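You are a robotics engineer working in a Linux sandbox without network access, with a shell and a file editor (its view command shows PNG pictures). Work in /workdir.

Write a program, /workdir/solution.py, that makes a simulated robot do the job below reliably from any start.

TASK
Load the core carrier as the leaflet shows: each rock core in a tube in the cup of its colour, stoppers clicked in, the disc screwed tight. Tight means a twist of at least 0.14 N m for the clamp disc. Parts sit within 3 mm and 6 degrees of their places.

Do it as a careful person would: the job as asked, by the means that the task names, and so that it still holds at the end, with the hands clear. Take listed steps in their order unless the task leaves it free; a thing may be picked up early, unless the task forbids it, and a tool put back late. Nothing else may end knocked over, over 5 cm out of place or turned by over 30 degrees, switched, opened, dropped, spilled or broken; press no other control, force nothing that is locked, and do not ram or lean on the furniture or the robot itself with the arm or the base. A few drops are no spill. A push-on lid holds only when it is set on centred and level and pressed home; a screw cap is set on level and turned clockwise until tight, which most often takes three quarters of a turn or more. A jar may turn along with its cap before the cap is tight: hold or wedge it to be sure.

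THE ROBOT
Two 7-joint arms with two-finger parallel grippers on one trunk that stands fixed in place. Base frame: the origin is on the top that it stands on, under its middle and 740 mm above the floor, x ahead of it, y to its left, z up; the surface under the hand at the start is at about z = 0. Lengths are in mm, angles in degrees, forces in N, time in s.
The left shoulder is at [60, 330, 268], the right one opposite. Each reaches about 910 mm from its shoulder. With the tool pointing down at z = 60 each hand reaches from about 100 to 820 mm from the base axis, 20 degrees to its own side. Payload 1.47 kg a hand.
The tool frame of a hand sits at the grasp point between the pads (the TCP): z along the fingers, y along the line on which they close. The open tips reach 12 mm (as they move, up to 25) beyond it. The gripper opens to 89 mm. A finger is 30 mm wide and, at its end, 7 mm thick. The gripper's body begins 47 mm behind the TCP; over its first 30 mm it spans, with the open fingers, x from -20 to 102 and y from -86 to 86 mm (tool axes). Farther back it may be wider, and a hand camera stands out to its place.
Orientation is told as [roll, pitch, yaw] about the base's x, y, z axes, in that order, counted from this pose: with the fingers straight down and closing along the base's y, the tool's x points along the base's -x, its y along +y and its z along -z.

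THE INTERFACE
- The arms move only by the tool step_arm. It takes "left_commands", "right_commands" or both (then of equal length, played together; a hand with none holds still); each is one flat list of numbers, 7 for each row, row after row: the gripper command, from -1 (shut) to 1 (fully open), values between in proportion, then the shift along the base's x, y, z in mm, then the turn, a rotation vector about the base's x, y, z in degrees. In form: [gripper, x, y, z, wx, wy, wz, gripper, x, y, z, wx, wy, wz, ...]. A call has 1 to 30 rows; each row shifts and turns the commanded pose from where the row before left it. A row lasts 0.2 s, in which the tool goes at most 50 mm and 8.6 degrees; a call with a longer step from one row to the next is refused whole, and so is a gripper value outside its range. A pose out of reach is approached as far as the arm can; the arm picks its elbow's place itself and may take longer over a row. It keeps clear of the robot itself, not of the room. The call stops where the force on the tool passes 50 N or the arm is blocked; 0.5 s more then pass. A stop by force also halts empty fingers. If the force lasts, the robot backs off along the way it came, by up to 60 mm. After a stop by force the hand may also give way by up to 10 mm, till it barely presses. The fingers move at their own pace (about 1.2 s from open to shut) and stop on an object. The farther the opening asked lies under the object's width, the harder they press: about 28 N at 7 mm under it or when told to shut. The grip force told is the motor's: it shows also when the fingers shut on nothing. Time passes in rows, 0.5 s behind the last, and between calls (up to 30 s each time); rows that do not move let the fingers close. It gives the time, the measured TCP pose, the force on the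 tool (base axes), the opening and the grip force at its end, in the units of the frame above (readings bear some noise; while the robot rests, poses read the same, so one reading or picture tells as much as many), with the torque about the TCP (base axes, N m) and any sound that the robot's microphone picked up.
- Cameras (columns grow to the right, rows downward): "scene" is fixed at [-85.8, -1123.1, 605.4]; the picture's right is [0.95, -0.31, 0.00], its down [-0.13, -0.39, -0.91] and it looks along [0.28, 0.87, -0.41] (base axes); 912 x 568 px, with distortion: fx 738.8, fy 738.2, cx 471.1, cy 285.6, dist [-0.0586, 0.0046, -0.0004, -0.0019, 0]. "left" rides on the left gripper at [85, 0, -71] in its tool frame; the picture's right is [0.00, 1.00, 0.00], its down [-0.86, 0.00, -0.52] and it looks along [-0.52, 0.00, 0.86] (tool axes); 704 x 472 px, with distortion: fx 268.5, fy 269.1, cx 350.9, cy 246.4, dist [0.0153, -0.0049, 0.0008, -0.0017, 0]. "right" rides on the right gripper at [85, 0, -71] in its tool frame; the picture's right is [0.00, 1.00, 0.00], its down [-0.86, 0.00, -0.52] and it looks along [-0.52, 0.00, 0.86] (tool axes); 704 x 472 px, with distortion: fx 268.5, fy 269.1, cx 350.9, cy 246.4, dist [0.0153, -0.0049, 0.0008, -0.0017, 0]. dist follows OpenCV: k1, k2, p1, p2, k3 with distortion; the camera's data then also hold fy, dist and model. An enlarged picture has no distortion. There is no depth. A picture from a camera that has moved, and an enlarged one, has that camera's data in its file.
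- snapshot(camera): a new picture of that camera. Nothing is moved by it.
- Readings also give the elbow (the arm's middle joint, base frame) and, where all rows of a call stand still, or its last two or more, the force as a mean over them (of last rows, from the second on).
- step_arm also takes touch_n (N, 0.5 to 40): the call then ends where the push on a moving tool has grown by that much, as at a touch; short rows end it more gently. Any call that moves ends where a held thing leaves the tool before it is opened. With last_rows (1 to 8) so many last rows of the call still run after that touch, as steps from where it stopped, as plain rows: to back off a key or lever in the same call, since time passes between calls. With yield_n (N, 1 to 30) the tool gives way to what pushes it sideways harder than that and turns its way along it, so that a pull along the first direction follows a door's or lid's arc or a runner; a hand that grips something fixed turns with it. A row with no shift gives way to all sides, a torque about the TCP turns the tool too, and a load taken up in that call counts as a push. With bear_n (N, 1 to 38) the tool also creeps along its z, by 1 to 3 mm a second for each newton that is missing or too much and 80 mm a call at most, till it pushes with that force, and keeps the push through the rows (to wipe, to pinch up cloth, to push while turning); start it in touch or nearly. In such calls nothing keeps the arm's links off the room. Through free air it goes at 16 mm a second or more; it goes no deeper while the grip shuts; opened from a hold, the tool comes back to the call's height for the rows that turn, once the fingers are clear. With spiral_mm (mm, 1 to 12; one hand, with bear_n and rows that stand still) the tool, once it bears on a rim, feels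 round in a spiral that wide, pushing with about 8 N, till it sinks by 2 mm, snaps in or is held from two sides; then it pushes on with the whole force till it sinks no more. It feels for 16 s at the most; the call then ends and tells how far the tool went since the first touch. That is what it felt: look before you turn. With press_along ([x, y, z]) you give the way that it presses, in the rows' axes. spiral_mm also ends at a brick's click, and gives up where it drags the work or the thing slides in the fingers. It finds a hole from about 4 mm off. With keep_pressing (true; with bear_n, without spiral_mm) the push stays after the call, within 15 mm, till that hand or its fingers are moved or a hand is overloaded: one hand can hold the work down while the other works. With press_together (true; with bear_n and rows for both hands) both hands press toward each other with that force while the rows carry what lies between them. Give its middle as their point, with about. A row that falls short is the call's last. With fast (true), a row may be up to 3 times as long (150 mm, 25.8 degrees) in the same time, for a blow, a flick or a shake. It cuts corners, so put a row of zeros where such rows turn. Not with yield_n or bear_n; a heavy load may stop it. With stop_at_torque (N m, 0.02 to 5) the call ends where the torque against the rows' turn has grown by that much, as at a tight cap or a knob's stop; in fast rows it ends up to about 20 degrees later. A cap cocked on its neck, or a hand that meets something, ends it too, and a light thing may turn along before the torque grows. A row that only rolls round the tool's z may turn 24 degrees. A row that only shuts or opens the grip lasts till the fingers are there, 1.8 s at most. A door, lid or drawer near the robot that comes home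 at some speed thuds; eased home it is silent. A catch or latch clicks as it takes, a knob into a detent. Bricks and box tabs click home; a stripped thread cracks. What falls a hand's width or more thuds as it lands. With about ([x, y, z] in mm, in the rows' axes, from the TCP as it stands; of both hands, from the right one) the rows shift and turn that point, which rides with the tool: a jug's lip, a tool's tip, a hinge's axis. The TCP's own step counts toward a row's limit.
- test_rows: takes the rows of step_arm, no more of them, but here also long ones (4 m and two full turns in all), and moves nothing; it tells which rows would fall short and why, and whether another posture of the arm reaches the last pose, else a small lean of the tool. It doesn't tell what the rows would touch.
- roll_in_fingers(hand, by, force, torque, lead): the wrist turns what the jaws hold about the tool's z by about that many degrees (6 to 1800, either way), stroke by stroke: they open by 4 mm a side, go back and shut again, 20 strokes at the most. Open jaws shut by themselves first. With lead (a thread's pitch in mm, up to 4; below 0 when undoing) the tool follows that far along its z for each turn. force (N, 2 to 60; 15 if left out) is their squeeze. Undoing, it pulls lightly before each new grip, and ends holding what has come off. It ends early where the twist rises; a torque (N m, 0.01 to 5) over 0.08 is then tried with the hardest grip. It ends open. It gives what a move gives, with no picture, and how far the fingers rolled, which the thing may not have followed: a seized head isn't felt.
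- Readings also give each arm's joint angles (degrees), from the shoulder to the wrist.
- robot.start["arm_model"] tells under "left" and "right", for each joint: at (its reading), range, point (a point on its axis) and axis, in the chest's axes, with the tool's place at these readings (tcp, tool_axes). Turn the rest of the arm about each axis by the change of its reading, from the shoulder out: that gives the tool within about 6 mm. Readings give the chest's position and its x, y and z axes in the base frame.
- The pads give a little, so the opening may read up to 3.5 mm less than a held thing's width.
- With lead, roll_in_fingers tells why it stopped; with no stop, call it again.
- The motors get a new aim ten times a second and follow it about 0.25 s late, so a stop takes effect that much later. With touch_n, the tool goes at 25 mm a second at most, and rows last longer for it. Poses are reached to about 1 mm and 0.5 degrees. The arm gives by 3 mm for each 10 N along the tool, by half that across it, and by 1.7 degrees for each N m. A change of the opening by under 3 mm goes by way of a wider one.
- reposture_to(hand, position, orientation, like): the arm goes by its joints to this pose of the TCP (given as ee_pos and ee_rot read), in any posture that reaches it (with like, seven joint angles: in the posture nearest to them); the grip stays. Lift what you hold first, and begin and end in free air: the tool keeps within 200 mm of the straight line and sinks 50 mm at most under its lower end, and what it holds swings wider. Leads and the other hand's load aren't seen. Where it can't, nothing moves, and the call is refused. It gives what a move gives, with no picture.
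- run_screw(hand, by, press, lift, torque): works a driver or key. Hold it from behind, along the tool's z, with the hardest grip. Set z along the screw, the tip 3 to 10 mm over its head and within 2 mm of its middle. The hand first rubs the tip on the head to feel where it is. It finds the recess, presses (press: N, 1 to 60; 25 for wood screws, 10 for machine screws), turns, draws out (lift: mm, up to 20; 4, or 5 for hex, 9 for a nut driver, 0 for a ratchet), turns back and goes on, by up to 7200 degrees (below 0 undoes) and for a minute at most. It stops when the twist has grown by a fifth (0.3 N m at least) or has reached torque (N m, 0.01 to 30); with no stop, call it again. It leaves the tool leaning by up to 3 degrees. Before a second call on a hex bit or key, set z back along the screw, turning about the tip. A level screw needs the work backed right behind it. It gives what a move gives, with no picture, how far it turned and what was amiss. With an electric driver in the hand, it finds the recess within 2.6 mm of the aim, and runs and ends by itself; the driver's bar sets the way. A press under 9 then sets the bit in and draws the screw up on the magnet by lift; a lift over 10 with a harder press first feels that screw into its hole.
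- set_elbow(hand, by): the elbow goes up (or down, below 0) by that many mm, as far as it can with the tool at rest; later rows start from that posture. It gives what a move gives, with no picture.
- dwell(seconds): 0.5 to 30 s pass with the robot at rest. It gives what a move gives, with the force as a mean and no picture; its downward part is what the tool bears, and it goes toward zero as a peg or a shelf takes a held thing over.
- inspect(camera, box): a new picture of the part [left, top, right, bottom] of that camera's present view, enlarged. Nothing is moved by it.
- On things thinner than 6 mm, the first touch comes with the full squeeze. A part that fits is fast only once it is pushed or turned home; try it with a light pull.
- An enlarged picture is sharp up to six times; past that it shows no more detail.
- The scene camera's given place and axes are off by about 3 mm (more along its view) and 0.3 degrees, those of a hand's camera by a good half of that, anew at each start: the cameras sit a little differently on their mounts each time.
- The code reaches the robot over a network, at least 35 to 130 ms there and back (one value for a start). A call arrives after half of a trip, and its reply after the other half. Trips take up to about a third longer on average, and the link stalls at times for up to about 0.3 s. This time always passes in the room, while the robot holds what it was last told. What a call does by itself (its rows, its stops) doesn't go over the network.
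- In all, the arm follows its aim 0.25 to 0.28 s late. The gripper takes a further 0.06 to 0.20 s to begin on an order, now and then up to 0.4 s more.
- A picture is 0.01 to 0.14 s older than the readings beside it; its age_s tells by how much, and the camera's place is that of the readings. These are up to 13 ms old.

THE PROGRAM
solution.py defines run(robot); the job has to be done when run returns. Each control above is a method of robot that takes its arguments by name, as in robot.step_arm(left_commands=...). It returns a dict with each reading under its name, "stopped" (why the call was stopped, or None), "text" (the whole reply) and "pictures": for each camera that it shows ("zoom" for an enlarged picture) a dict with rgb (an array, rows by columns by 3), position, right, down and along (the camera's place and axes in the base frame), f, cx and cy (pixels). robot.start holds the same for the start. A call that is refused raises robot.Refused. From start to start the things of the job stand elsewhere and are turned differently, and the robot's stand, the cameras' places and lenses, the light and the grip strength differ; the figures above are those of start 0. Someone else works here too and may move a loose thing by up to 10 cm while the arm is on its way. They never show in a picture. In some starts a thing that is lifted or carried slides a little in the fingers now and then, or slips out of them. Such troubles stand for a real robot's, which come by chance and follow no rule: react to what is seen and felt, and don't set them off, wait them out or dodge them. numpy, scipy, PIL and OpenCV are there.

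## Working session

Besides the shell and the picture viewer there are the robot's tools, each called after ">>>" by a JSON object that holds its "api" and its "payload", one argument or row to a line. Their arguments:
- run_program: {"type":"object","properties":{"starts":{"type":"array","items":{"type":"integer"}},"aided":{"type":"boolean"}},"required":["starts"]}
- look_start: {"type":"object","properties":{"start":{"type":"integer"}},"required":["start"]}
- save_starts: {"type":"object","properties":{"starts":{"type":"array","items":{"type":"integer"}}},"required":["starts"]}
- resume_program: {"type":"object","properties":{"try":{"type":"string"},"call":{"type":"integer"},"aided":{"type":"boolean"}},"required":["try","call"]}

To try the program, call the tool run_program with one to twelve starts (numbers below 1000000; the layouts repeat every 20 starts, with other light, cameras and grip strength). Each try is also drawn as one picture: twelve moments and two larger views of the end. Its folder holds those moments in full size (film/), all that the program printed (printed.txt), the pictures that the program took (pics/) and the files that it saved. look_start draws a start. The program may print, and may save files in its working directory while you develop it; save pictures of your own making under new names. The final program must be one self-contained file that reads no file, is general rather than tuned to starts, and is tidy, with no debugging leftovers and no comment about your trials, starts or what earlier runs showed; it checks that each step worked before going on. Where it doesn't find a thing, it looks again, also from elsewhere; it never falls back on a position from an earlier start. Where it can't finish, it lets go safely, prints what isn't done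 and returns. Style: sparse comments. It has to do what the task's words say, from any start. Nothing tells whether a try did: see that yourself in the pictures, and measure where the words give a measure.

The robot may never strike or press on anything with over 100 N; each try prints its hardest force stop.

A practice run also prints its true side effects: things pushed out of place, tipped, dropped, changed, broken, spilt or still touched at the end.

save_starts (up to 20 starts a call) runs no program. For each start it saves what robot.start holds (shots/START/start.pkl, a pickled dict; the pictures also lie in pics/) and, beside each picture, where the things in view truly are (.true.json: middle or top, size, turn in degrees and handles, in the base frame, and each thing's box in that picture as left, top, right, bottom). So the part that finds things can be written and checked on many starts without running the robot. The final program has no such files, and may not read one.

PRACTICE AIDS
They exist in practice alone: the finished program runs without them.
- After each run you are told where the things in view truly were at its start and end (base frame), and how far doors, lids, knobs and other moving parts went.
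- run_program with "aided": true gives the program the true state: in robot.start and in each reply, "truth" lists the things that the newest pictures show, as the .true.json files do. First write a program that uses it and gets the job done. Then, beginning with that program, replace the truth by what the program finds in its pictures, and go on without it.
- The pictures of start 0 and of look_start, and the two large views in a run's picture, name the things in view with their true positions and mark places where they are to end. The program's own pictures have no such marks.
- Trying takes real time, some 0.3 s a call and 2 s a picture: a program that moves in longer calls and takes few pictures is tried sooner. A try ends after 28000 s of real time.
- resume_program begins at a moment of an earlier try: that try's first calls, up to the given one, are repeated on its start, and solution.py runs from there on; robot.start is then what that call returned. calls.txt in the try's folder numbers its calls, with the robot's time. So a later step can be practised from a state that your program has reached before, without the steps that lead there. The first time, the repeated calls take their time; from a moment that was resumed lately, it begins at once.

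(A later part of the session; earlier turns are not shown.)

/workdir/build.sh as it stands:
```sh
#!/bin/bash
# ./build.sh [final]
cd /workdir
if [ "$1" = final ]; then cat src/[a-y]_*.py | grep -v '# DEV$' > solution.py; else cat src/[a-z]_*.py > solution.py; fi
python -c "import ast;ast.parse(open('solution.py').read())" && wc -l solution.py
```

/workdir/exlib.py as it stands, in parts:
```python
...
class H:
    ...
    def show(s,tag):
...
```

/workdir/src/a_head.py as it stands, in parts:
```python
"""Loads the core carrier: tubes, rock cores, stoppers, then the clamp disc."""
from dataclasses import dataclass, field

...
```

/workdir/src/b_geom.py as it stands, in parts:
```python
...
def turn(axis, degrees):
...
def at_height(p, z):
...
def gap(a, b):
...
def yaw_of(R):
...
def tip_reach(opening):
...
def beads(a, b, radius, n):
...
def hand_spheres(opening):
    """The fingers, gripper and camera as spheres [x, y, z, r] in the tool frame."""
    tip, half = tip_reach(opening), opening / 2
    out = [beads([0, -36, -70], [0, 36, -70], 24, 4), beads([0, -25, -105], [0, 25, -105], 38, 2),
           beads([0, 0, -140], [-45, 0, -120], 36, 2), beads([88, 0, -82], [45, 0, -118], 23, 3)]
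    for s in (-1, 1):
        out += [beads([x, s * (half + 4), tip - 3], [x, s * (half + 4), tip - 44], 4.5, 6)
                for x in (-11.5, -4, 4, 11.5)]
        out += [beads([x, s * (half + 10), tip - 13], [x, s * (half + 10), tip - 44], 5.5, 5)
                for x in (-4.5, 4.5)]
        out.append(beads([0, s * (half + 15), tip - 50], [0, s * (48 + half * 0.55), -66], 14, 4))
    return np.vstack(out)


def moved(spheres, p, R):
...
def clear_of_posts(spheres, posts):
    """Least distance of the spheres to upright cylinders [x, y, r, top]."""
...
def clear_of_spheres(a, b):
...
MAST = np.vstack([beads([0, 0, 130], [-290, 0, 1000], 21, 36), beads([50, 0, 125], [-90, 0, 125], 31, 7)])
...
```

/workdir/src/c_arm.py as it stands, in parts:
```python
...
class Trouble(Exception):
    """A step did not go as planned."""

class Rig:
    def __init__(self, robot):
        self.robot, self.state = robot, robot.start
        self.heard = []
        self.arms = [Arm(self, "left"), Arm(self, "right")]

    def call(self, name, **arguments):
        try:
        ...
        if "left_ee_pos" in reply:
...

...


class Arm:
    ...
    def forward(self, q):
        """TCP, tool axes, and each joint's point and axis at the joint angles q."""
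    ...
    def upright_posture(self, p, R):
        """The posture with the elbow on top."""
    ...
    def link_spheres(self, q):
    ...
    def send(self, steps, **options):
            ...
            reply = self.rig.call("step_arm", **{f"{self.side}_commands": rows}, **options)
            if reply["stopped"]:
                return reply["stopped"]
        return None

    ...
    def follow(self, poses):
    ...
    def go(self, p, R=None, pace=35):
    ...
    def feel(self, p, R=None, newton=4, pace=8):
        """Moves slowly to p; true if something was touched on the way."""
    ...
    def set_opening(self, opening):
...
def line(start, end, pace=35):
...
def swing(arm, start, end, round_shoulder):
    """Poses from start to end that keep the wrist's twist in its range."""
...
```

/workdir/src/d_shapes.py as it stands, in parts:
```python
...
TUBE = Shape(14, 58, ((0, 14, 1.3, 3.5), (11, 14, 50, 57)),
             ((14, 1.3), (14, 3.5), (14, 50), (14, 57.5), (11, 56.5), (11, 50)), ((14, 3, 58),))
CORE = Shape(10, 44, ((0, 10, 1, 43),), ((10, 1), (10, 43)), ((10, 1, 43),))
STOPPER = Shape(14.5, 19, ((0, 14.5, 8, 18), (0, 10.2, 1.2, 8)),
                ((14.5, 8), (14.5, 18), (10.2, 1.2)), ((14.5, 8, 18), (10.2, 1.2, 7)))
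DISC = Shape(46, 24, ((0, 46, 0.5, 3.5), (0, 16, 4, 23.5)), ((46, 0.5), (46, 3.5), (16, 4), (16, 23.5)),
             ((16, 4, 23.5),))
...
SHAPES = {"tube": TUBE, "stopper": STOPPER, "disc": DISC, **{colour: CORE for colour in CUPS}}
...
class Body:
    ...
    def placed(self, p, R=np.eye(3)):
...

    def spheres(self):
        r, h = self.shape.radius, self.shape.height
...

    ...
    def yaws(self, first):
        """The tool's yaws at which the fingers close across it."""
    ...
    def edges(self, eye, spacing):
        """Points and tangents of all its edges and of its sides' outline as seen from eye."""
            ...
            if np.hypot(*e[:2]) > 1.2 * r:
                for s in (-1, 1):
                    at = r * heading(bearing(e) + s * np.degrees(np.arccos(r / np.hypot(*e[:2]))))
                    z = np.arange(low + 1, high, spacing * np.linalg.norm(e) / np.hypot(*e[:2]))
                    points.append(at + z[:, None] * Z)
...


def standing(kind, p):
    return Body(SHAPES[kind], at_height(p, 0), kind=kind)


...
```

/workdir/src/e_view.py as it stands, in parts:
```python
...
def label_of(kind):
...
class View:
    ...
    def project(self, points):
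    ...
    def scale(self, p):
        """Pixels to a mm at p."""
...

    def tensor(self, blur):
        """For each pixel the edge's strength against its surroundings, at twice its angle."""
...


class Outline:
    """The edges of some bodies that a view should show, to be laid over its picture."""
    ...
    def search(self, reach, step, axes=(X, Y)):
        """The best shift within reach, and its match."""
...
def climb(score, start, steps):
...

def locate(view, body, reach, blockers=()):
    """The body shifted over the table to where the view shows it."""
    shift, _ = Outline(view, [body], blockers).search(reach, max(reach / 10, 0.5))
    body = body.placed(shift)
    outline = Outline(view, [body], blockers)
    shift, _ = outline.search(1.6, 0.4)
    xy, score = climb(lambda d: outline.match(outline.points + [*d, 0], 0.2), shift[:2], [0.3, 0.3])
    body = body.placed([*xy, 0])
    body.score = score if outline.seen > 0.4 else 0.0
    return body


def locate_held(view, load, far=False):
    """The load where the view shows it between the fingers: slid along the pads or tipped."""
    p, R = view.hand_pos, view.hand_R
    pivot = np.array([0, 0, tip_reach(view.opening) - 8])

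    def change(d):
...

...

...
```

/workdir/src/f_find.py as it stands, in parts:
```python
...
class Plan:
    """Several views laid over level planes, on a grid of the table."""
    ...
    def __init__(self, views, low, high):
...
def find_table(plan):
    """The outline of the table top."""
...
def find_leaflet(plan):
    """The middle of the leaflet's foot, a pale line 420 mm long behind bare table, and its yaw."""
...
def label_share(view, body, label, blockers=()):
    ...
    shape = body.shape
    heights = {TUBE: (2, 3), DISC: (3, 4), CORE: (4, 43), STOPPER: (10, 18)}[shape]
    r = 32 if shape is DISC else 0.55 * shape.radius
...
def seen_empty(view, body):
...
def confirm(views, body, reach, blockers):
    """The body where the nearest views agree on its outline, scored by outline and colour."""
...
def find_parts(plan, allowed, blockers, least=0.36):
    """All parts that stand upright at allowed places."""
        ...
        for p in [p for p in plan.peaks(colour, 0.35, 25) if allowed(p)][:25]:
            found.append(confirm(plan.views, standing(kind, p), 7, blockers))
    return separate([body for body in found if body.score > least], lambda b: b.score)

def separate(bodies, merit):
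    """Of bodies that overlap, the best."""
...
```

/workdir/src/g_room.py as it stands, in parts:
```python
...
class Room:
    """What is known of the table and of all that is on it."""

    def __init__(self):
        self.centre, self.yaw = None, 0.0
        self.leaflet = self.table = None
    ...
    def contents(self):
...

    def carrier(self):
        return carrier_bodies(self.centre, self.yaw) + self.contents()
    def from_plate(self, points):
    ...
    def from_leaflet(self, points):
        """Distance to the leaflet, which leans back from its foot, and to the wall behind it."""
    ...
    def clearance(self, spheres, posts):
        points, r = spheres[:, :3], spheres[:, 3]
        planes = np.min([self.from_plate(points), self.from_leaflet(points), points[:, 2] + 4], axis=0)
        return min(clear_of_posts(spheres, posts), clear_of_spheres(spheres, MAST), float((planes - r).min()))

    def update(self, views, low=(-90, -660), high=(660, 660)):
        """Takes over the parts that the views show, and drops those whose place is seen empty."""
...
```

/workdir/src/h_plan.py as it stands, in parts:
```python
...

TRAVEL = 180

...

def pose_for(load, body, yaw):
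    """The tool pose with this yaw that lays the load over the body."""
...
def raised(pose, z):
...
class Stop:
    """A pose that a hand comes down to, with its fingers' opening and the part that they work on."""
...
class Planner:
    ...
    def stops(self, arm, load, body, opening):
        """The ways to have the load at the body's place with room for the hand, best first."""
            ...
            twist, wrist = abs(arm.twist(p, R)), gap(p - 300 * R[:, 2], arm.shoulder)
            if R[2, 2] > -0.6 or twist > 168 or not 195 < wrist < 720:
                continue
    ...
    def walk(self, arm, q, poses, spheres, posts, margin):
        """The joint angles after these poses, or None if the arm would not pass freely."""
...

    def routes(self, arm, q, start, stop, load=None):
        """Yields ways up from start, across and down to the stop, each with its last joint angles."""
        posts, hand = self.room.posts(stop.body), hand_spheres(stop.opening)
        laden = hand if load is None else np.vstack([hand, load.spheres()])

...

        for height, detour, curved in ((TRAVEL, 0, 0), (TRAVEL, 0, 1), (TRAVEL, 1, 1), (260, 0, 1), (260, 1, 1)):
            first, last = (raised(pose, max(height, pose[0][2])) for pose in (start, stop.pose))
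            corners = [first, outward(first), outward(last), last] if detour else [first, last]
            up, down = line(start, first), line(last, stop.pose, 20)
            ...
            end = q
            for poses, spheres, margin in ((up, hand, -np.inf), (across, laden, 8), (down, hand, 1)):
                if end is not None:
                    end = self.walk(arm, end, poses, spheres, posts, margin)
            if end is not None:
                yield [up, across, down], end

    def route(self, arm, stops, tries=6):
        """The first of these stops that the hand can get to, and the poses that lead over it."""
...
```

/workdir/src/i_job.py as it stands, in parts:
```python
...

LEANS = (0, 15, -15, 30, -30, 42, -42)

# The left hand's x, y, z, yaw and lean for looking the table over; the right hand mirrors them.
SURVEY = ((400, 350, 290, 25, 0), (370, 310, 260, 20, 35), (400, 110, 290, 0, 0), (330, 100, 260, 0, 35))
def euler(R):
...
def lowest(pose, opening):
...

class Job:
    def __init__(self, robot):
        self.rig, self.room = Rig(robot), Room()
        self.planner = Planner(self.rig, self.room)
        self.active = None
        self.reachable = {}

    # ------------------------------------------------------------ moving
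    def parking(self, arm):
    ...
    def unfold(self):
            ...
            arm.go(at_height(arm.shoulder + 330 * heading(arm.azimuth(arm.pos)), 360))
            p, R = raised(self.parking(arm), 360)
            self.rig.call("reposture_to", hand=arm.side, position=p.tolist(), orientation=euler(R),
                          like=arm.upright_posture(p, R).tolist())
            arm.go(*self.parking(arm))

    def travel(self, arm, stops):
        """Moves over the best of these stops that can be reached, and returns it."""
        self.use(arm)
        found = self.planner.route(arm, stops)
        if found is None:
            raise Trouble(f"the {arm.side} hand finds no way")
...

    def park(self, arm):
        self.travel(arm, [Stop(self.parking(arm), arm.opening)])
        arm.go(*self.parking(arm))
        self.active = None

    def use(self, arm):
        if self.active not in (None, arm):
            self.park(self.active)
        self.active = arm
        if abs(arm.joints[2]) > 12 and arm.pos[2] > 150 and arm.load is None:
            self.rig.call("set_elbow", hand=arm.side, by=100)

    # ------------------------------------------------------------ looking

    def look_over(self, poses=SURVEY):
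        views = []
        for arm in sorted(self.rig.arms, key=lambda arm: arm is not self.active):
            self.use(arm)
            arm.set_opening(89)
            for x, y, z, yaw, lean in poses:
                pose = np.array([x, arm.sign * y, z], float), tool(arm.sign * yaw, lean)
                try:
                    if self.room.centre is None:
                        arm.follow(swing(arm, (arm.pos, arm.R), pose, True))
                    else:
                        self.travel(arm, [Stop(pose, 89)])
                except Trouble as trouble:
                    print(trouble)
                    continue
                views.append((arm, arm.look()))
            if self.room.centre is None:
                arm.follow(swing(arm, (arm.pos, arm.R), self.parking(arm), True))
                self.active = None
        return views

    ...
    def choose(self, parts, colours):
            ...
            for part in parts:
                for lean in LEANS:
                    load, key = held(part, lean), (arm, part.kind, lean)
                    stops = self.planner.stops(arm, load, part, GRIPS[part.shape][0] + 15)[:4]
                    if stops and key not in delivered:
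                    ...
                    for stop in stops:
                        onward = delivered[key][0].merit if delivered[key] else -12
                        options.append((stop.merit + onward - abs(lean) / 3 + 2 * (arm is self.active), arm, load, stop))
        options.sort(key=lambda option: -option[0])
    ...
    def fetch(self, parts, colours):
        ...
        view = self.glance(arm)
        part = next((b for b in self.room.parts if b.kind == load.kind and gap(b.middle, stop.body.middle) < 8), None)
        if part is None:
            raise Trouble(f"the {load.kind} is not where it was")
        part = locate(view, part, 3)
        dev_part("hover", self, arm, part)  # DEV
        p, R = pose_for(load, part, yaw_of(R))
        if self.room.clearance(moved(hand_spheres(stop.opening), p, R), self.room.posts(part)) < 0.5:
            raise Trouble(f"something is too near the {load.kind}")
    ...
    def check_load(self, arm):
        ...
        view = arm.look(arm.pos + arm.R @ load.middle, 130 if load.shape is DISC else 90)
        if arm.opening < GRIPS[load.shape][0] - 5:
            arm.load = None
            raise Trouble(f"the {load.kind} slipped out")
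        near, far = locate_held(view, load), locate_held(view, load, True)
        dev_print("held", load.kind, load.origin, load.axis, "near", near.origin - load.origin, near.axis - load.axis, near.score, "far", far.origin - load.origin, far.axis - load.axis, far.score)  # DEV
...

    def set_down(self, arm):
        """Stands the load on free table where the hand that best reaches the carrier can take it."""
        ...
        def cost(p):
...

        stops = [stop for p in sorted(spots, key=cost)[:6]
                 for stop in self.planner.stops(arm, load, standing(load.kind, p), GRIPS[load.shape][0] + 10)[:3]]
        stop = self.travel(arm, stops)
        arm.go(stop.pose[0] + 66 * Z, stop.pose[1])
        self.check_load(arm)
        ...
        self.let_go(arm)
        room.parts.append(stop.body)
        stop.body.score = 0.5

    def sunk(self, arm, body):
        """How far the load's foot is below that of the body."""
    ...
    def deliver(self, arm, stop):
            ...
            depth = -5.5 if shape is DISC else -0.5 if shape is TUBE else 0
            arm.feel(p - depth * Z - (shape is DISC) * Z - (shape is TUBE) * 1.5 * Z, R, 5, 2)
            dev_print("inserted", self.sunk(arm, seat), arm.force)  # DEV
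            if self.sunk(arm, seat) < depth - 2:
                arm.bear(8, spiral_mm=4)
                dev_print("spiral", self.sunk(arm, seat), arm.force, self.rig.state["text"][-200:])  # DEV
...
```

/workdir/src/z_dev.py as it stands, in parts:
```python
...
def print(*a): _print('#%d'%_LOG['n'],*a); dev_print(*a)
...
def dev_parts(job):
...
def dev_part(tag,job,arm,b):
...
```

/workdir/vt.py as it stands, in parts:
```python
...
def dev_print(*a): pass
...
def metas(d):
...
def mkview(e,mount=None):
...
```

View /workdir/pics/z.png

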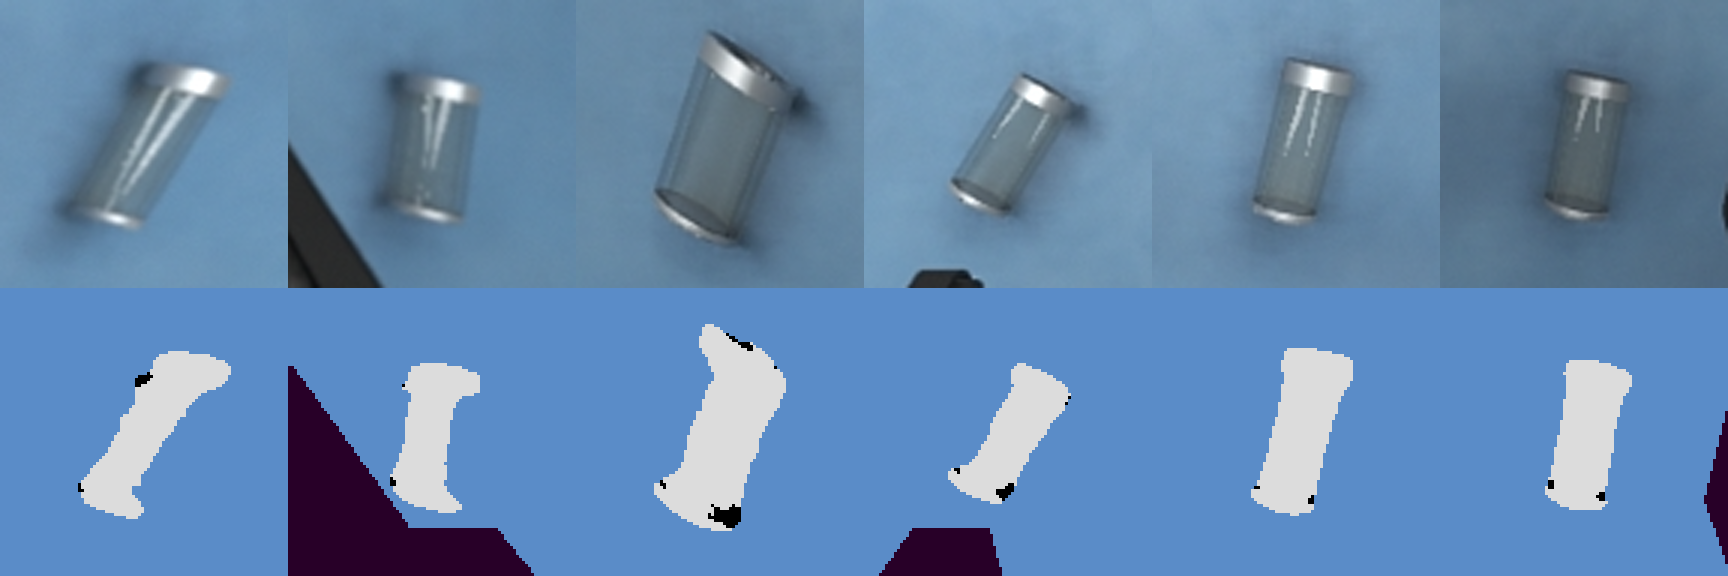

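```bash
cd /workdir && python - <<'E'
s=open('src/d_shapes.py').read()
s=s.replace('''def standing(kind, p):
    return Body(SHAPES[kind], at_height(p, 0), kind=kind)
''','''# The ways that a part can come to rest: its axis' elevation, and the height of its middle.
RESTS = {TUBE: ((90, 29), (0, 14), (-90, 29)), CORE: ((90, 22), (0, 10)), DISC: ((90, 12),),
         STOPPER: ((90, 9.5), (0, 14.5), (32, 13.1), (-90, 9.5))}


def resting(kind, p, way=0, azimuth=0):
    """A part on the table with its middle over p; upright by default."""
    shape = SHAPES[kind]
    elevation, height = RESTS[shape][way]
    axis = turn(Z, azimuth) @ turn(Y, -elevation) @ X
    return Body(shape, at_height(p, height) - axis * shape.height / 2, axis, kind)
''')
s=s.replace('''    def spheres(self):''','''    def turned(self, R):
        return self.placed(self.middle - R @ self.middle, R)

    def spheres(self):''')
open('src/d_shapes.py','w').write(s)

s=open('src/e_view.py').read()
a=s.index('def locate(view'); b=s.index('def locate_held')
s=s[:a]+'''def locate(view, body, reach, blockers=()):
    """The body shifted and turned on the table to where the view shows it."""
    body = body.placed(Outline(view, [body], blockers).search(reach, 0.5)[0])
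    level = float(abs(body.axis[2]) < 0.9)
    for blur in (0.6, 0.2):
        outline, middle = Outline(view, [body], blockers), body.middle

        def score(d):
            return outline.match((outline.points - middle) @ turn(Z, level * d[2]).T + middle + [*d[:2], 0], blur)

        d, match = climb(score, np.zeros(3), blur * np.array([1, 1, 6]))
        body = body.turned(turn(Z, level * d[2])).placed([*d[:2], 0])
    body.score = match if outline.seen > 0.4 else 0.0
    return body


'''+s[b:]
s=s.replace('''    def tensor(self, blur):''','''    def without(self, bodies):
        """The same view with these bodies blanked out."""
        view = copy.copy(self)
        view.labels = self.labels.copy()
        for body in bodies:
            if (body.middle - self.eye) @ self.axes[2] > 60:
                hull = cv2.convexHull(self.project(body.edges(self.eye, 6)[0]).round().astype(np.int32))
                cv2.fillConvexPoly(view.labels, hull, 0)
                cv2.polylines(view.labels, [hull], True, 0, int(2 + 5 * self.scale(body.middle)))
        return view

    def tensor(self, blur):''')
open('src/e_view.py','w').write(s)
s=open('src/a_head.py').read().replace('from dataclasses','import copy\nfrom dataclasses'); open('src/a_head.py','w').write(s)

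s=open('src/f_find.py').read()
s=s.replace('standing(kind, p)','resting(kind, p)')
s=s.replace('''def separate(''','''def identify(views, kind, p, blockers):
    """A part near p, in that of its resting poses which the views show."""
    shape, best = SHAPES[kind], []
    for way, (elevation, _) in enumerate(RESTS[shape]):
        azimuths = [0] if abs(elevation) == 90 else range(0, 180 if shape is CORE else 360, 12)
        body = max((confirm(views, resting(kind, p, way, a), 6, blockers) for a in azimuths), key=lambda b: b.score)
        turns = [0] if abs(elevation) == 90 else (-4, 0, 4)
        best.append(max((confirm(views, body.turned(turn(Z, a)), 3, blockers) for a in turns), key=lambda b: b.score))
    dev_print("identify", kind, p, [round(b.score, 2) for b in best])  # DEV
    return max(best, key=lambda b: b.score)


def find_fallen(plan, kind, allowed, blockers, least=0.36):
    """Parts of a kind in any resting pose, at the patches of its colour in the plan."""
    shape = SHAPES[kind]
    z = 4 if shape is DISC else shape.radius
    layer = plan.layer(z)
    hits = (layer == label_of(kind)).sum(0)
    patches, count = ndimage.label(ndimage.binary_opening(hits > 0.5 * (layer > 0).sum(0), iterations=1))
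    spots = [plan.grid[patches == i] for i in range(1, count + 1)]
    spots = [spot.mean(0) for spot in spots if 1.2 < len(spot) * (plan.STEP / shape.radius) ** 2 < 22]
    found = [identify(plan.views, kind, p, blockers) for p in [p for p in spots if allowed(p)][:8]]
    return [body for body in found if body.score > least]


def separate(''')
s=s.replace('''    heights = {TUBE: (2, 3), DISC''','''    heights = {TUBE: (2, 3) if abs(body.axis[2]) > 0.9 else (8, 54), DISC''')
open('src/f_find.py','w').write(s)

s=open('src/g_room.py').read()
a=s.index('    def update(')
s=s[:a]+'''    def missing(self, kind):
        """How many parts of this kind are not accounted for."""
        total = 4 if kind in ("tube", "stopper") else 1
        return total - sum(body.kind == kind for body in self.parts + self.contents() + self.in_hand())

    def update(self, views, low=(-90, -660), high=(660, 660)):
        """Takes over the parts that the views show, and drops those whose place is seen empty."""
        blockers = self.carrier()
        found = find_parts(Plan(views, low, high), self.free, blockers)
        kept = [old for old in self.parts if not any(seen_empty(view, old) for view in views)]
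        self.parts = separate(found + kept, lambda b: b.score * b.detail * (1 if b.upright else 3))
        for kind in SHAPES:
            if self.missing(kind) > 0:
                plan = Plan([view.without(self.parts) for view in views], low, high)
                self.parts = separate(self.parts + find_fallen(plan, kind, self.free, blockers), lambda b: b.score)
'''
s=s.replace('''    def __init__(self):
        self.centre''','''    def __init__(self, arms):
        self.arms = arms
        self.centre''')
s=s.replace('''    def carrier(self):''','''    def in_hand(self):
        return [arm.load.placed(arm.pos, arm.R) for arm in self.arms if arm.load]

    def carrier(self):''')
open('src/g_room.py','w').write(s)

s=open('src/h_plan.py').read()
a=s.index('TRAVEL = 180'); b=s.index('def pose_for')
s=s[:a]+'''# Width between the pads, and the height up an upright part that the fingertips come down to.
GRIPS = {TUBE: (28, 36), CORE: (20, 32), STOPPER: (29, 9), DISC: (32, 7)}


def held(part, slant):
    """The part in the tool frame, when taken with the tool at this angle to its axis."""
    width, low = GRIPS[part.shape]
    tip = tip_reach(width)
    sin, cos = np.sin(np.radians(slant)), np.cos(np.radians(slant))
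    axis = np.array([sin, 0, -cos])
    if part.upright:
        low += (15 - 14 * abs(sin)) * abs(sin) * (part.shape is DISC)
        return Body(part.shape, np.array([-14 * sin, 0, tip]) - low * axis, axis, part.kind)
    # The pads take a fallen part near their lower corner, which stays just clear of the table.
    along = {TUBE: 34, CORE: 26, STOPPER: 13 + 2 * part.axis[2]}[part.shape]
    space = (part.origin + along * part.axis)[2] - 2.2
    lean = np.radians(slant - np.sign(slant) * np.degrees(np.arccos(part.axis[2].clip(-1, 1))))
    sin, cos = abs(np.sin(lean)), np.cos(lean)
    out = np.clip(15 - (space - 5.5 * cos) / (sin + 1e-6), 0, 10)
    deep = min(12, (space - (15 - out) * sin) / cos)
    return Body(part.shape, np.array([-np.sign(lean) * out, 0, tip - deep]) - along * axis, axis, part.kind)


def slants(part):
    """Angles between tool and axis at which to take a part, each with its cost."""
    if part.upright:
        return [(a, abs(a) / 3) for a in (0, 15, -15, 30, -30, 42, -42)]
    tipped = np.degrees(np.arccos(part.axis[2].clip(-1, 1)))
    if tipped > 135:
        return [(s * a, abs(a - 128) / 4) for s in (1, -1) for a in (125, 132, 140)]
    return [(s * a, 30 if a == 90 else abs(a - tipped / 2) / 4) for s in (1, -1)
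            for a in (15, 25, 35, 40, 45, 50, 55, 90) if -1 < tipped - a < 56]


'''+s[b:]
s=s.replace("if R[2, 2] > -0.6 or","if R[2, 2] > -0.55 or")
s=s.replace('''        for height, detour, curved in ((TRAVEL, 0, 0), (TRAVEL, 0, 1), (TRAVEL, 1, 1), (260, 0, 1), (260, 1, 1)):
            first, last = (raised(pose, max(height, pose[0][2])) for pose in (start, stop.pose))
''','''        def lifted(pose, height):
            below = moved(laden, *pose)
            return pose[0] + max(0, height - (below[:, 2] - below[:, 3]).min()) * Z, pose[1]

        for height, detour, curved in ((72, 0, 0), (88, 0, 0), (112, 0, 0), (112, 0, 1), (112, 1, 1), (200, 0, 1),
                                       (200, 1, 1)):
            first, last = lifted(start, height), lifted(stop.pose, height)
''')
s=s.replace('''        posts, hand = self.room.posts(stop.body), hand_spheres(stop.opening)
        laden''','''        posts, hand = self.room.posts(), hand_spheres(stop.opening)
        laden''')
s=s.replace('''            for poses, spheres, margin in ((up, hand, -np.inf), (across, laden, 8), (down, hand, 1)):
                if end is not None:
                    end = self.walk(arm, end, poses, spheres, posts, margin)
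''','''            for leg in ((up, hand, posts, -np.inf), (across, laden, posts, 8),
                        (down, hand, self.room.posts(stop.body), 1)):
                if end is not None:
                    end = self.walk(arm, end, *leg)
''')
s=s.replace('''    def route(self, arm, stops, tries=6):''','''    def route(self, arm, stops, tries=12):''')
open('src/h_plan.py','w').write(s)

s=open('src/c_arm.py').read()
s=s.replace('''            if reply["stopped"]:
                return reply["stopped"]
''','''            if self.load and self.opening < GRIPS[self.load.shape][0] - 6:
                kind, self.load = self.load.kind, None
                raise Dropped(f"the {kind} slipped out of the fingers")
            if reply["stopped"]:
                return reply["stopped"]
''')
s=s.replace('''class Rig:''','''class Dropped(Trouble):
    """A part has fallen, and may have upset others."""


class Rig:''')
open('src/c_arm.py','w').write(s)

s=open('src/i_job.py').read()
s=s.replace("LEANS = (0, 15, -15, 30, -30, 42, -42)\n\n","")
s=s.replace("self.rig, self.room = Rig(robot), Room()","self.rig = Rig(robot)\n        self.room = Room(self.rig.arms)")
s=s.replace("        self.reachable = {}\n","")
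s=s.replace('''            p, R = raised(self.parking(arm), 360)
            self.rig.call("reposture_to", hand=arm.side, position=p.tolist(), orientation=euler(R),
                          like=arm.upright_posture(p, R).tolist())
            arm.go(*self.parking(arm))
''','''            self.straighten(arm, *raised(self.parking(arm), 360))
            arm.go(*self.parking(arm))

    def straighten(self, arm, p, R):
        self.rig.call("reposture_to", hand=arm.side, position=p.tolist(), orientation=euler(R),
                      like=arm.upright_posture(p, R).tolist())
''')
a=s.index('    def park(self'); b=s.index('    # ------------------------------------------------------------ looking')
s=s[:a]+'''    def park(self, arm):
        self.travel(arm, [Stop(self.parking(arm), arm.opening)])
        self.straighten(arm, *self.parking(arm))
        self.active = None

    def use(self, arm):
        """Makes room for this arm, and brings its elbow back on top if that has wandered."""
        if self.active not in (None, arm):
            self.park(self.active)
        self.active = arm
        if abs(arm.joints[2]) < 45 or arm.load:
            return
        p, R = raised((arm.pos, arm.R), max(arm.pos[2], 230))
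        upright = arm.upright_posture(p, R)
        q = self.planner.walk(arm, arm.joints, line((arm.pos, R), (p, R)), hand_spheres(89), self.room.posts(), -99)
        if upright is not None and q is not None and self.planner.sweeps_free(arm, q, upright):
            arm.go(p, R)
            self.straighten(arm, p, R)

'''+s[b:]
s=s.replace('''                    if self.room.centre is None:
                        arm.follow(swing(arm, (arm.pos, arm.R), pose, True))
                    else:
                        self.travel(arm, [Stop(pose, 89)])''','''                    if self.room.centre is None:
                        arm.follow(swing(arm, (arm.pos, arm.R), pose, True))
                    else:
                        self.travel(arm, [Stop(pose, 89)])''')
s=s.replace('''            self.use(arm)
            arm.set_opening(89)
            for x, y''','''            if self.room.centre is not None:
                self.travel(arm, [Stop(raised((arm.pos, arm.R), max(arm.pos[2], 160)), arm.opening)])
            arm.set_opening(89)
            for x, y''')
s=s.replace('''                arm.follow(swing(arm, (arm.pos, arm.R), self.parking(arm), True))
                self.active = None
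''','''                arm.follow(swing(arm, (arm.pos, arm.R), self.parking(arm), True))
''')
s=s.replace('''                for lean in LEANS:
                    load, key = held(part, lean), (arm, part.kind, lean)
''','''                for slant, cost in slants(part):
                    load, key = held(part, slant), (arm, part.kind, slant)
''').replace("onward - abs(lean) / 3 + 2","onward - cost + 2")
s=s.replace('''        if arm.opening < GRIPS[load.shape][0] - 5:
            arm.load = None
            raise Trouble(f"the {load.kind} slipped out")
''','')
s=s.replace('''        stops = [stop for p in sorted(spots, key=cost)[:6]
                 for stop in self.planner.stops(arm, load, standing(load.kind, p), GRIPS[load.shape][0] + 10)[:3]]
        stop = self.travel(arm, stops)
''','''        def placings():
            for p in sorted(spots, key=cost)[:40:2]:
                for body in self.landings(load, p):
                    yield from self.planner.stops(arm, load, body, GRIPS[load.shape][0] + 10)[:3]

        stop = self.travel(arm, placings())
''')
s=s.replace('''    def set_down(self, arm):''','''    def landings(self, load, p):
        """The load at p: upright if the grip allows it, else lying so that it can be stood up next."""
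        if load.axis[2] < -0.55:
            bodies = [resting(load.kind, p)]
        else:
            bodies = [resting(load.kind, p, 1, azimuth) for azimuth in range(0, 360, 30)]
            bodies = [b for b in bodies if any(stop.merit > 2 for arm in self.rig.arms for slant in (40, -40)
                                               for stop in self.planner.stops(arm, held(b, slant), b, 45))]
        width = GRIPS[load.shape][0]
        for body in bodies:
            pose = max((pose_for(load, body, yaw) for yaw in body.yaws(0)), key=lambda pose: -pose[1][2, 2])
            yield body.placed(max(0, 0.5 - lowest(pose, width)) * Z)

    def set_down(self, arm):''')
s=s.replace('''        room.parts.append(stop.body)
        stop.body.score = 0.5
''','''        room.parts.append(stop.body)
        stop.body.score, stop.body.detail = 0.4, 0.1
''')
s=s.replace('''            arm.feel(p - depth * Z - (shape is DISC) * Z - (shape is TUBE) * 1.5 * Z, R, 5, 2)
            dev_print("inserted", self.sunk(arm, seat), arm.force)  # DEV
            if self.sunk(arm, seat) < depth - 2:
''','''            arm.feel(p - depth * Z - (shape is DISC) * Z - (shape is TUBE) * 1.5 * Z, R, 8, 2)
            dev_print("inserted", self.sunk(arm, seat), arm.force)  # DEV
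            if self.sunk(arm, seat) < depth - 2:
                arm.feel(p - depth * Z - (shape is DISC) * Z - (shape is TUBE) * 1.5 * Z, R, 12, 1)
                dev_print("again", self.sunk(arm, seat), arm.force)  # DEV
            if self.sunk(arm, seat) < depth - 8:
''')
s=s.replace('''            except Trouble as trouble:
                print("TROUBLE", trouble)
                troubles += 1
''','''            except Trouble as trouble:
                print("TROUBLE", trouble)
                troubles += 1
                if isinstance(trouble, Dropped):
                    self.room.update([view for _, view in self.look_over()])
                    dev_parts(self)  # DEV
''')
s=s.replace("part = next((b for b in self.room.parts if b.kind == load.kind and gap(b.middle, stop.body.middle) < 8), None)",
 "part = next((b for b in self.room.parts if b.kind == load.kind and gap(b.middle, stop.body.middle) < 8\n                     and b.axis @ stop.body.axis > 0.9), None)")
s=s.replace('''        part = locate(view, part, 3)
        dev_part("hover", self, arm, part)  # DEV
        p, R = pose_for(load, part, yaw_of(R))
''','''        part = locate(view, part, 4)
        dev_part("hover", self, arm, part)  # DEV
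        p, R = pose_for(load, part, yaw_of(R))
''')
open('src/i_job.py','w').write(s)

s=open('src/h_plan.py').read()
s=s.replace('''    def routes(self''','''    def sweeps_free(self, arm, q0, q1):
        """Whether the arm passes well clear of all things when its joints go straight from q0 to q1."""
        posts, hand = self.room.posts(), hand_spheres(89)
        return all(self.room.clearance(np.vstack([moved(hand, *arm.forward(q)[:2]), arm.link_spheres(q)[1:]]), posts) > 25
                   for q in np.linspace(q0, q1, 12))

    def routes(self''')
open('src/h_plan.py','w').write(s)

s=open('src/b_geom.py').read()
s=s.replace("beads([88, 0, -82], [45, 0, -118], 23, 3)]","beads([75, 0, -96], [45, 0, -118], 16, 3)]")
s=s.replace('''    for s in (-1, 1):
        out += [beads([x, s * (half + 4)''','''    for s in (-1, 1):
        out.append(beads([82, s * 10, -86], [99, s * 10, -75], 15, 2))
        out += [beads([x, s * (half + 4)''')
open('src/b_geom.py','w').write(s)
E
cat > t1.py <<'E'
from vt import *
import vt
vt.dev_print=print
d='runs/010_start60'
V=[mkview(e) for e in metas(d) if 180<e['n']<=222]; t0=time.time()
plan=Plan(V,(-90,-660),(660,660)); room=Room([]); room.centre,room.yaw=np.array([325,-50,0.]),0; room.table,room.leaflet=find_table(plan),find_leaflet(plan)
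room.filled.update(black=1,green=1,red=1)
room.update(V); print(d,[(b.kind,round(b.score,2)) for b in room.parts],time.time()-t0); print(room.parts[-1].middle,room.parts[-1].axis)
b=[b for b in room.parts if b.kind=='tube'][0]
for sl,c in slants(b):
    L=held(b,sl)
    for yaw in b.yaws(0):
        p,R=pose_for(L,b,yaw)
        if R[2,2]<-.55: print(sl,round(c,1),round(yaw),p,R[:,2],round(lowest((p,R),43),1),'set down',round(lowest(pose_for(L,resting('tube',p),0),28),1))
E
python t1.py; ./build.sh
```

```text
identify tube [373.06 164.16   0.  ] [0.1, 0.46, 0.09]
runs/010_start60 [('disc', 0.98), ('stopper', 0.89), ('stopper', 0.87), ('stopper', 0.86), ('stopper', 0.85), ('red', 0.82), ('black', 0.8), ('white', 0.79), ('green', 0.68), ('tube', 0.46)] 2.1264655590057373
[372.06 164.16  14.  ] [-0.98  0.21  0.  ]
35 2.5 348 [354.04 167.99  28.83] [ 0.8  -0.17 -0.57] -24.3 set down 18.3
40 1.2 348 [355.21 167.74  29.76] [ 0.75 -0.16 -0.64] -12.9 set down 17.5
45 0.0 348 [356.32 167.51  30.48] [ 0.69 -0.15 -0.71] -1.5 set down 16.9
50 1.2 348 [357.31 167.3   30.99] [ 0.63 -0.13 -0.77] 3.1 set down 16.6
55 2.5 348 [358.06 167.14  31.28] [ 0.56 -0.12 -0.82] 3.1 set down 16.8
90 30 348 [367.17 165.2   27.2 ] [ 0. -0. -1.] 1.8 set down -47.0
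-35 2.5 168 [354.04 167.99  28.83] [ 0.8  -0.17 -0.57] 2.9 set down 18.3
-40 1.2 168 [355.21 167.74  29.76] [ 0.75 -0.16 -0.64] 3.0 set down 17.5
-45 0.0 168 [356.32 167.51  30.48] [ 0.69 -0.15 -0.71] 3.1 set down 13.1
-50 1.2 168 [357.31 167.3   30.99] [ 0.63 -0.13 -0.77] 3.1 set down 1.5
-55 2.5 168 [358.06 167.14  31.28] [ 0.56 -0.12 -0.82] 3.1 set down -9.8
-90 30 168 [367.17 165.2   27.2 ] [ 0. -0. -1.] 1.8 set down -80.0
1468 solution.py
```

```bash
cd /workdir && python - <<'E'
s=open('src/g_room.py').read()
s=s.replace('''        planes = np.min([self.from_plate(points), self.from_leaflet(points), points[:, 2] + 4], axis=0)
        return min(clear_of_posts(spheres, posts), clear_of_spheres(spheres, MAST), float((planes - r).min()))
''','''        planes = np.minimum(self.from_plate(points), self.from_leaflet(points)) - r
        table = (points[:, 2] - r) * np.where(r < 6, 6, 1)  # fingertips may come nearer to it than the rest
        return min(clear_of_posts(spheres, posts), clear_of_spheres(spheres, MAST), planes.min(), table.min())
''')
open('src/g_room.py','w').write(s)
s=open('src/i_job.py').read()
s=s.replace('''class Job:''','''def landing(load, p, azimuth=0):
    """The load on the table, upright if its grip allows, raised as far as the hand needs."""
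    body = resting(load.kind, p, int(load.axis[2] > -0.55), azimuth)
    pose = max((pose_for(load, body, yaw) for yaw in body.yaws(0)[:2]), key=lambda pose: -pose[1][2, 2])
    spheres = moved(hand_spheres(GRIPS[load.shape][0]), *pose)
    drop = max(0, (np.where(spheres[:, 3] < 6, 0.6, 4) + spheres[:, 3] - spheres[:, 2]).max())
    return body.placed(drop * Z), drop


class Job:''')
a=s.index('    def landings('); b=s.index('    def set_down')
s=s[:a]+'''    def landings(self, load, p):
        """The load at p: upright, or else lying so that it can be stood up next."""
        if landing(load, p)[0].upright:
            return [landing(load, p)[0]]
        bodies = [landing(load, p, azimuth)[0] for azimuth in range(0, 360, 30)]
        return [b for b in bodies if any(stop.merit > 3 for arm in self.rig.arms
                                         for stop in self.planner.stops(arm, held(b, -42), b, 45))]

'''+s[b:]
s=s.replace("if delivered[key] else -12","if delivered[key] else -12 - 3 * landing(load, Z)[1]")
open('src/i_job.py','w').write(s)
E
./build.sh; cat > tr.sh <<'E'
#!/bin/bash
# tr.sh dir [from to] : trace
if [ -z "$2" ]; then grep -v '^#[0-9]*     \.' $1/trace.txt | grep -v '  part' | cut -c1-200; else awk -F'[# ]' -v a=$2 -v b=$3 '$2>=a && $2<=b' $1/trace.txt | cut -c1-${4:-220}; fi
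E
chmod +x tr.sh
```

```text
1473 solution.py
```

>>> {"api": "run_program", "payload": {
  "starts": [60,71,78],
  "aided": true
}}

```text
start 60: the program ran to its end; ended at 704 s after 522 calls; force stops 0; side effects: none; picture: runs/011_start60/film.png
truly, at the start (base frame, mm): core tube middle [242.0, 213.0, 29.0], turned 106.0 degrees; red rock core middle [404.0, -4.0, 22.0], turned 14.0 degrees; core tube middle [468.0, 37.0, 29.0], turned 140.0 degrees; black rock core middle [265.0, -213.0, 22.0], turned 125.0 degrees; core tube middle [452.0, 267.0, 29.0], turned -48.0 degrees; white rock core middle [270.0, -256.0, 22.0], turned 45.0 degrees; core tube middle [222.0, 67.0, 29.0], turned -47.0 degrees; green rock core middle [275.0, -130.0, 22.0], turned 121.0 degrees; tube stopper middle [211.0, 161.0, 10.0], turned 31.0 degrees; tube stopper middle [393.0, 56.0, 10.0], turned -133.0 degrees; tube stopper middle [223.0, -78.0, 10.0], turned -105.0 degrees; tube stopper middle [423.0, -154.0, 10.0], turned -44.0 degrees; clamp disc middle [362.0, -305.0, 12.0], turned 81.0 degrees; core carrier leaflet middle [614.0, -50.0, 133.0], turned -90.0 degrees
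truly, at the end (base frame, mm): core tube middle [351.0, -76.0, 35.0], turned 171.0 degrees; red rock core middle [351.0, -75.0, 32.0], turned -8.0 degrees; core tube middle [299.0, -76.0, 35.0], turned 143.0 degrees; black rock core middle [350.0, -24.0, 32.0], turned 81.0 degrees; core tube middle [299.0, -25.0, 35.0], turned -80.0 degrees; white rock core middle [299.0, -25.0, 32.0], turned 64.0 degrees; core tube middle [350.0, -24.0, 35.0], turned -76.0 degrees; green rock core middle [299.0, -77.0, 32.0], turned 65.0 degrees; tube stopper middle [350.0, -24.0, 67.0], turned 0.0 degrees; tube stopper middle [351.0, -76.0, 67.0], turned -133.0 degrees; tube stopper middle [299.0, -25.0, 67.0], turned 30.0 degrees; tube stopper middle [299.0, -76.0, 67.0], turned -29.0 degrees; clamp disc middle [325.0, -50.0, 88.0], turned 122.0 degrees
#73 PARTS ['black', 'disc', 'green', 'red', 'stopper', 'stopper', 'stopper', 'stopper', 'tube', 'tube', 'tube', 'tube', 'white', 'white']
#208 TROUBLE the green slipped out of the fingers
#249 PARTS ['black', 'disc', 'green', 'red', 'stopper', 'stopper', 'stopper', 'stopper', 'white', 'white']
#452 TROUBLE the stopper is not between the fingers
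#458 TROUBLE the stopper is not where it was
#522 END {'black': 3, 'white': 3, 'green': 3, 'red': 3} True 703.5 cpu 36

start 71: the program ran to its end; ended at 766 s after 609 calls; force stops 0; side effects: none; picture: runs/011_start71/film.png
truly, at the start (base frame, mm): core tube middle [419.0, 108.0, 29.0], turned -6.0 degrees; red rock core middle [220.0, 243.0, 22.0], turned 17.0 degrees; core tube middle [159.0, 520.0, 29.0], turned -61.0 degrees; black rock core middle [228.0, 180.0, 22.0], turned -54.0 degrees; core tube middle [438.0, 408.0, 29.0], turned 106.0 degrees; white rock core middle [436.0, 233.0, 22.0], turned -132.0 degrees; core tube middle [301.0, 138.0, 29.0], turned -163.0 degrees; green rock core middle [446.0, -31.0, 22.0], turned -139.0 degrees; tube stopper middle [346.0, 394.0, 10.0], turned -64.0 degrees; tube stopper middle [446.0, 553.0, 10.0], turned 167.0 degrees; tube stopper middle [414.0, 482.0, 10.0], turned 34.0 degrees; tube stopper middle [374.0, 168.0, 10.0], turned -25.0 degrees; clamp disc middle [123.0, -46.0, 12.0], turned 70.0 degrees; core carrier leaflet middle [606.0, 232.0, 133.0], turned -91.0 degrees
truly, at the end (base frame, mm): core tube middle [300.0, 276.0, 35.0], turned -166.0 degrees; black rock core middle [351.0, 275.0, 32.0], turned 13.0 degrees; core tube middle [351.0, 275.0, 35.0], turned 135.0 degrees; white rock core middle [299.0, 275.0, 32.0], turned -137.0 degrees; core tube middle [300.0, 224.0, 35.0], turned -103.0 degrees; green rock core middle [300.0, 224.0, 32.0], turned -123.0 degrees; tube stopper middle [351.0, 275.0, 67.0], turned -34.0 degrees; tube stopper middle [350.0, 225.0, 67.0], turned 92.0 degrees; tube stopper middle [300.0, 224.0, 67.0], turned 20.0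 degrees; tube stopper middle [300.0, 276.0, 67.0], turned 9.0 degrees; clamp disc middle [325.0, 250.0, 88.0], turned -140.0 degrees
#208 TROUBLE the green slipped out of the fingers
#511 TROUBLE the stopper slipped out of the fingers
#609 END {'black': 3, 'white': 3, 'green': 3, 'red': 3} True 765.8 cpu 38

start 78: the program ran to its end; ended at 342 s after 466 calls; force stops 0; side effects: cc black is still touched; picture: runs/011_start78/film.png
truly, at the start (base frame, mm): core tube middle [148.0, 154.0, 29.0], turned -141.0 degrees; core tube middle [293.0, 251.0, 29.0], turned -98.0 degrees; core tube middle [327.0, 142.0, 29.0], turned -10.0 degrees; white rock core middle [167.0, 49.0, 22.0], turned 62.0 degrees; core tube middle [380.0, 363.0, 29.0], turned 116.0 degrees; green rock core middle [173.0, -30.0, 22.0], turned -159.0 degrees; tube stopper middle [244.0, 118.0, 10.0], turned -61.0 degrees; tube stopper middle [287.0, -98.0, 10.0], turned 71.0 degrees; tube stopper middle [276.0, -177.0, 10.0], turned -98.0 degrees; clamp disc middle [266.0, -279.0, 12.0], turned 102.0 degrees; core carrier leaflet middle [534.0, 37.0, 133.0], turned -93.0 degrees
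truly, at the end (base frame, mm): core tube middle [250.0, -25.0, 35.0], turned -157.0 degrees; red rock core middle [300.0, -25.0, 32.0], turned 109.0 degrees; core tube middle [250.0, 26.0, 35.0], turned -128.0 degrees; black rock core middle [71.0, -222.0, 22.0], turned 20.0 degrees; core tube middle [301.0, 26.0, 35.0], turned -10.0 degrees; white rock core middle [250.0, 26.0, 32.0], turned 80.0 degrees; core tube middle [300.0, -25.0, 35.0], turned 71.0 degrees; green rock core middle [249.0, -26.0, 32.0], turned -177.0 degrees; tube stopper middle [244.0, 118.0, 10.0], turned -61.0 degrees; tube stopper middle [287.0, -98.0, 10.0], turned 71.0 degrees; tube stopper middle [276.0, -177.0, 10.0], turned -98.0 degrees; clamp disc middle [266.0, -279.0, 12.0], turned 102.0 degrees
#73 PARTS ['black', 'disc', 'green', 'red', 'stopper', 'stopper', 'stopper', 'stopper', 'tube', 'tube', 'tube', 'tube', 'white', 'white']
#341 TROUBLE the left hand finds no way
#365 TROUBLE the left hand finds no way
#389 TROUBLE the left hand finds no way
#413 TROUBLE the left hand finds no way
#437 TROUBLE the left hand finds no way
#461 TROUBLE the left hand finds no way
#466 Not finished: the left hand finds no way
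#466 END {'black': 1, 'white': 2, 'green': 2, 'red': 2} False 326.4 cpu 29
```

```bash
cd /workdir && cp solution.py best_dev_1.py; ./tr.sh runs/011_start78 | awk -F'[# ]' '$2>=180 && $2<=345' | cut -c1-250 | grep -v "^#[0-9]* \(hover\|down\|held\|seated\|inserted\)" | head -40; grep 'part white' runs/011_start*/trace.txt | head
```

```text
#186 option left white [167.   47.5   0. ] 20.00 [ 0.  0. -1.] -254.98 True
#214 option left green [173.  -29.9   0. ] 19.80 [ 0.  0. -1.] -254.98 True
#239 option left red [ 29.1 -91.2   0. ] 17.70 [ 0.  0. -1.] 60.02 True
#267 option left black [  70.7 -221.5    0. ] 15.30 [ 0.  0. -1.] -224.98 False
#268   test left left hand would fall short: row 10, 11, 12 (row 10: the arm would meet the other arm; short by 5.0 mm and 0.0 degrees; no clear posture reaches the last pose from here; it does with t
#269   test left left hand would fall short: row 10, 11, 12 (row 10: the arm would meet the other arm; short by 7.0 mm and 0.0 degrees; no clear posture reaches the last pose from here; it does with t
#270   test left left hand would fall short: row 10, 11, 12 (row 10: the arm would meet the other arm; short by 15.0 mm and 1.0 degrees; no clear posture reaches the last pose from here; it does with 
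#270 option left black [  70.7 -221.5    0. ] 14.40 [ 0.26  0.   -0.97] -224.98 False
#270 option left black [  70.7 -221.5    0. ] 14.00 [ 0.  0. -1.] 30.02 False
#271   test left left hand would fall short: row 10, 11, 12 (row 10: the arm would meet the other arm; short by 18.0 mm and 2.0 degrees; no clear posture reaches the last pose from here; it does with 
#272   test left left hand would fall short: row 10, 11, 12 (row 10: the arm would meet the other arm; short by 19.0 mm and 2.0 degrees; no clear posture reaches the last pose from here; it does with 
#273   test left left hand would fall short: row 10, 11, 12 (row 10: the arm would meet the other arm; short by 20.0 mm and 2.0 degrees; no clear posture reaches the last pose from here; it does with 
#273 option left black [  70.7 -221.5    0. ] 14.00 [ 0.26  0.   -0.97] -209.98 False
#274   test left left hand would fall short: row 13, 14 (row 13: the arm would meet the other arm; short by 13.0 mm and 4.0 degrees; no clear posture reaches the last pose from here; it does with the 
#275   test left left hand would fall short: row 10, 11, 12, 13, 14 (row 10: the arm would meet the other arm; short by 16.0 mm and 5.0 degrees; no clear posture reaches the last pose from here; it do
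#276   test left left hand would fall short: row 9, 10, 11, 12, 13, 14 (row 9: the arm would meet the other arm; short by 11.0 mm and 4.0 degrees; no clear posture reaches the last pose from here; it 
#276 option left black [  70.7 -221.5    0. ] 13.90 [ 0.26  0.   -0.97] 30.02 False
#277   test left left hand would fall short: row 14, 15, 16 (row 14: the arm would meet the other arm; short by 4.0 mm and 1.0 degrees; no clear posture reaches the last pose from here; it does with t
#278   test left left hand would fall short: row 14, 15, 16 (row 14: the arm would meet the other arm; short by 8.0 mm and 3.0 degrees; no clear posture reaches the last pose from here; it does with t
#279   test left left hand would fall short: row 10, 11, 12, 13, 14, 15, 16 (row 10: the arm would meet the other arm; short by 9.0 mm and 3.0 degrees; no clear posture reaches the last pose from here
#279 option left black [  70.7 -221.5    0. ] 13.30 [ 0.26  0.   -0.97] 15.02 False
#280   test left left hand would fall short: row 10, 11, 12 (row 10: the arm would meet the other arm; short by 22.0 mm and 6.0 degrees; no clear posture reaches the last pose from here; it does with 
#281   test left left hand would fall short: row 10, 11, 12 (row 10: the arm would meet the other arm; short by 23.0 mm and 6.0 degrees; no clear posture reaches the last pose from here; it does with 
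#282   test left left hand would fall short: row 10, 11, 12 (row 10: the arm would meet the other arm; short by 25.0 mm and 6.0 degrees; no clear posture reaches the last pose from here; it does with 
#282 option left black [  70.7 -221.5    0. ] 13.20 [-0.26  0.   -0.97] -164.98 False
#282 option left black [  70.7 -221.5    0. ] 13.20 [ 0.  0. -1.] -149.98 False
#283   test left left hand would fall short: row 12, 13, 14 (row 12: the arm would meet the other arm; short by 11.0 mm and 4.0 degrees; no clear posture reaches the last pose from here; it does with 
#284   test left left hand would fall short: row 12, 13, 14 (row 12: the arm would meet the other arm; short by 14.0 mm and 4.0 degrees; no clear posture reaches the last pose from here; it does with 
#285   test left left hand would fall short: row 12, 13, 14 (row 12: the arm would meet the other arm; short by 20.0 mm and 6.0 degrees; no clear posture reaches the last pose from here; it does with 
#285 option left black [  70.7 -221.5    0. ] 13.10 [-0.26  0.   -0.97] -149.98 False
#286   test left left hand would fall short: row 15, 16, 17, 18, 19, 20, 21, 22, 23, 24, 25 (row 15: the arm would meet the other arm; short by 15.0 mm and 7.0 degrees; no clear posture reaches the la
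#287   test left left hand would fall short: row 15, 16, 17, 18, 19, 20, 21, 22, 23, 24, 25 (row 15: the arm would meet the other arm; short by 15.0 mm and 7.0 degrees; no clear posture reaches the la
#288   test left left hand would fall short: row 15, 16, 17, 18, 19, 20, 21, 22, 23, 24, 25, 26, 27 (row 15: the arm would meet the other arm; short by 13.0 mm and 6.0 degrees; no clear posture reache
#288 option left black [  70.7 -221.5    0. ] 13.00 [-0.26  0.   -0.97] -29.98 False
#289   test left left hand would fall short: row 15, 16 (row 15: the arm would meet the other arm; short by 20.0 mm and 7.0 degrees; no clear posture reaches the last pose from here; it does with the 
#290   test left left hand would fall short: row 14, 15, 16 (row 14: the arm would meet the other arm; short by 7.0 mm and 3.0 degrees; no clear posture reaches the last pose from here; it does with t
#291   test left left hand would fall short: row 14, 15, 16 (row 14: the arm would meet the other arm; short by 13.0 mm and 5.0 degrees; no clear posture reaches the last pose from here; it does with 
#291 option left black [  70.7 -221.5    0. ] 12.40 [-0.26  0.   -0.97] -134.98 False
#291 option left black [  70.7 -221.5    0. ] 11.70 [ 0.  0. -1.] -44.98 False
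#292   test left left hand would fall short: row 10, 11, 12 (row 10: the arm would meet the other arm; short by 13.0 mm and 1.0 degrees; another posture of the arm reaches the last pose)
runs/011_start60/trace.txt:#73   part white [ 268.5 -255.5    0. ]  0.81 0.76
runs/011_start60/trace.txt:#73   part white [ -35.5 -395.     0. ]  0.40 0.52
runs/011_start60/trace.txt:#249   part white [ 268.5 -255.5    0. ]  0.81 0.76
runs/011_start60/trace.txt:#249   part white [ -46. -398.    0.]  0.44 0.51
runs/011_start71/trace.txt:#77   part white [435.5 232.5   0. ]  0.78 0.74
runs/011_start71/trace.txt:#251   part white [436.8 233.5   0. ]  0.85 1.20
runs/011_start78/trace.txt:#73   part white [167.   47.5   0. ]  0.85 0.73
runs/011_start78/trace.txt:#73   part white [ -44.  -398.5    0. ]  0.40 0.51
```

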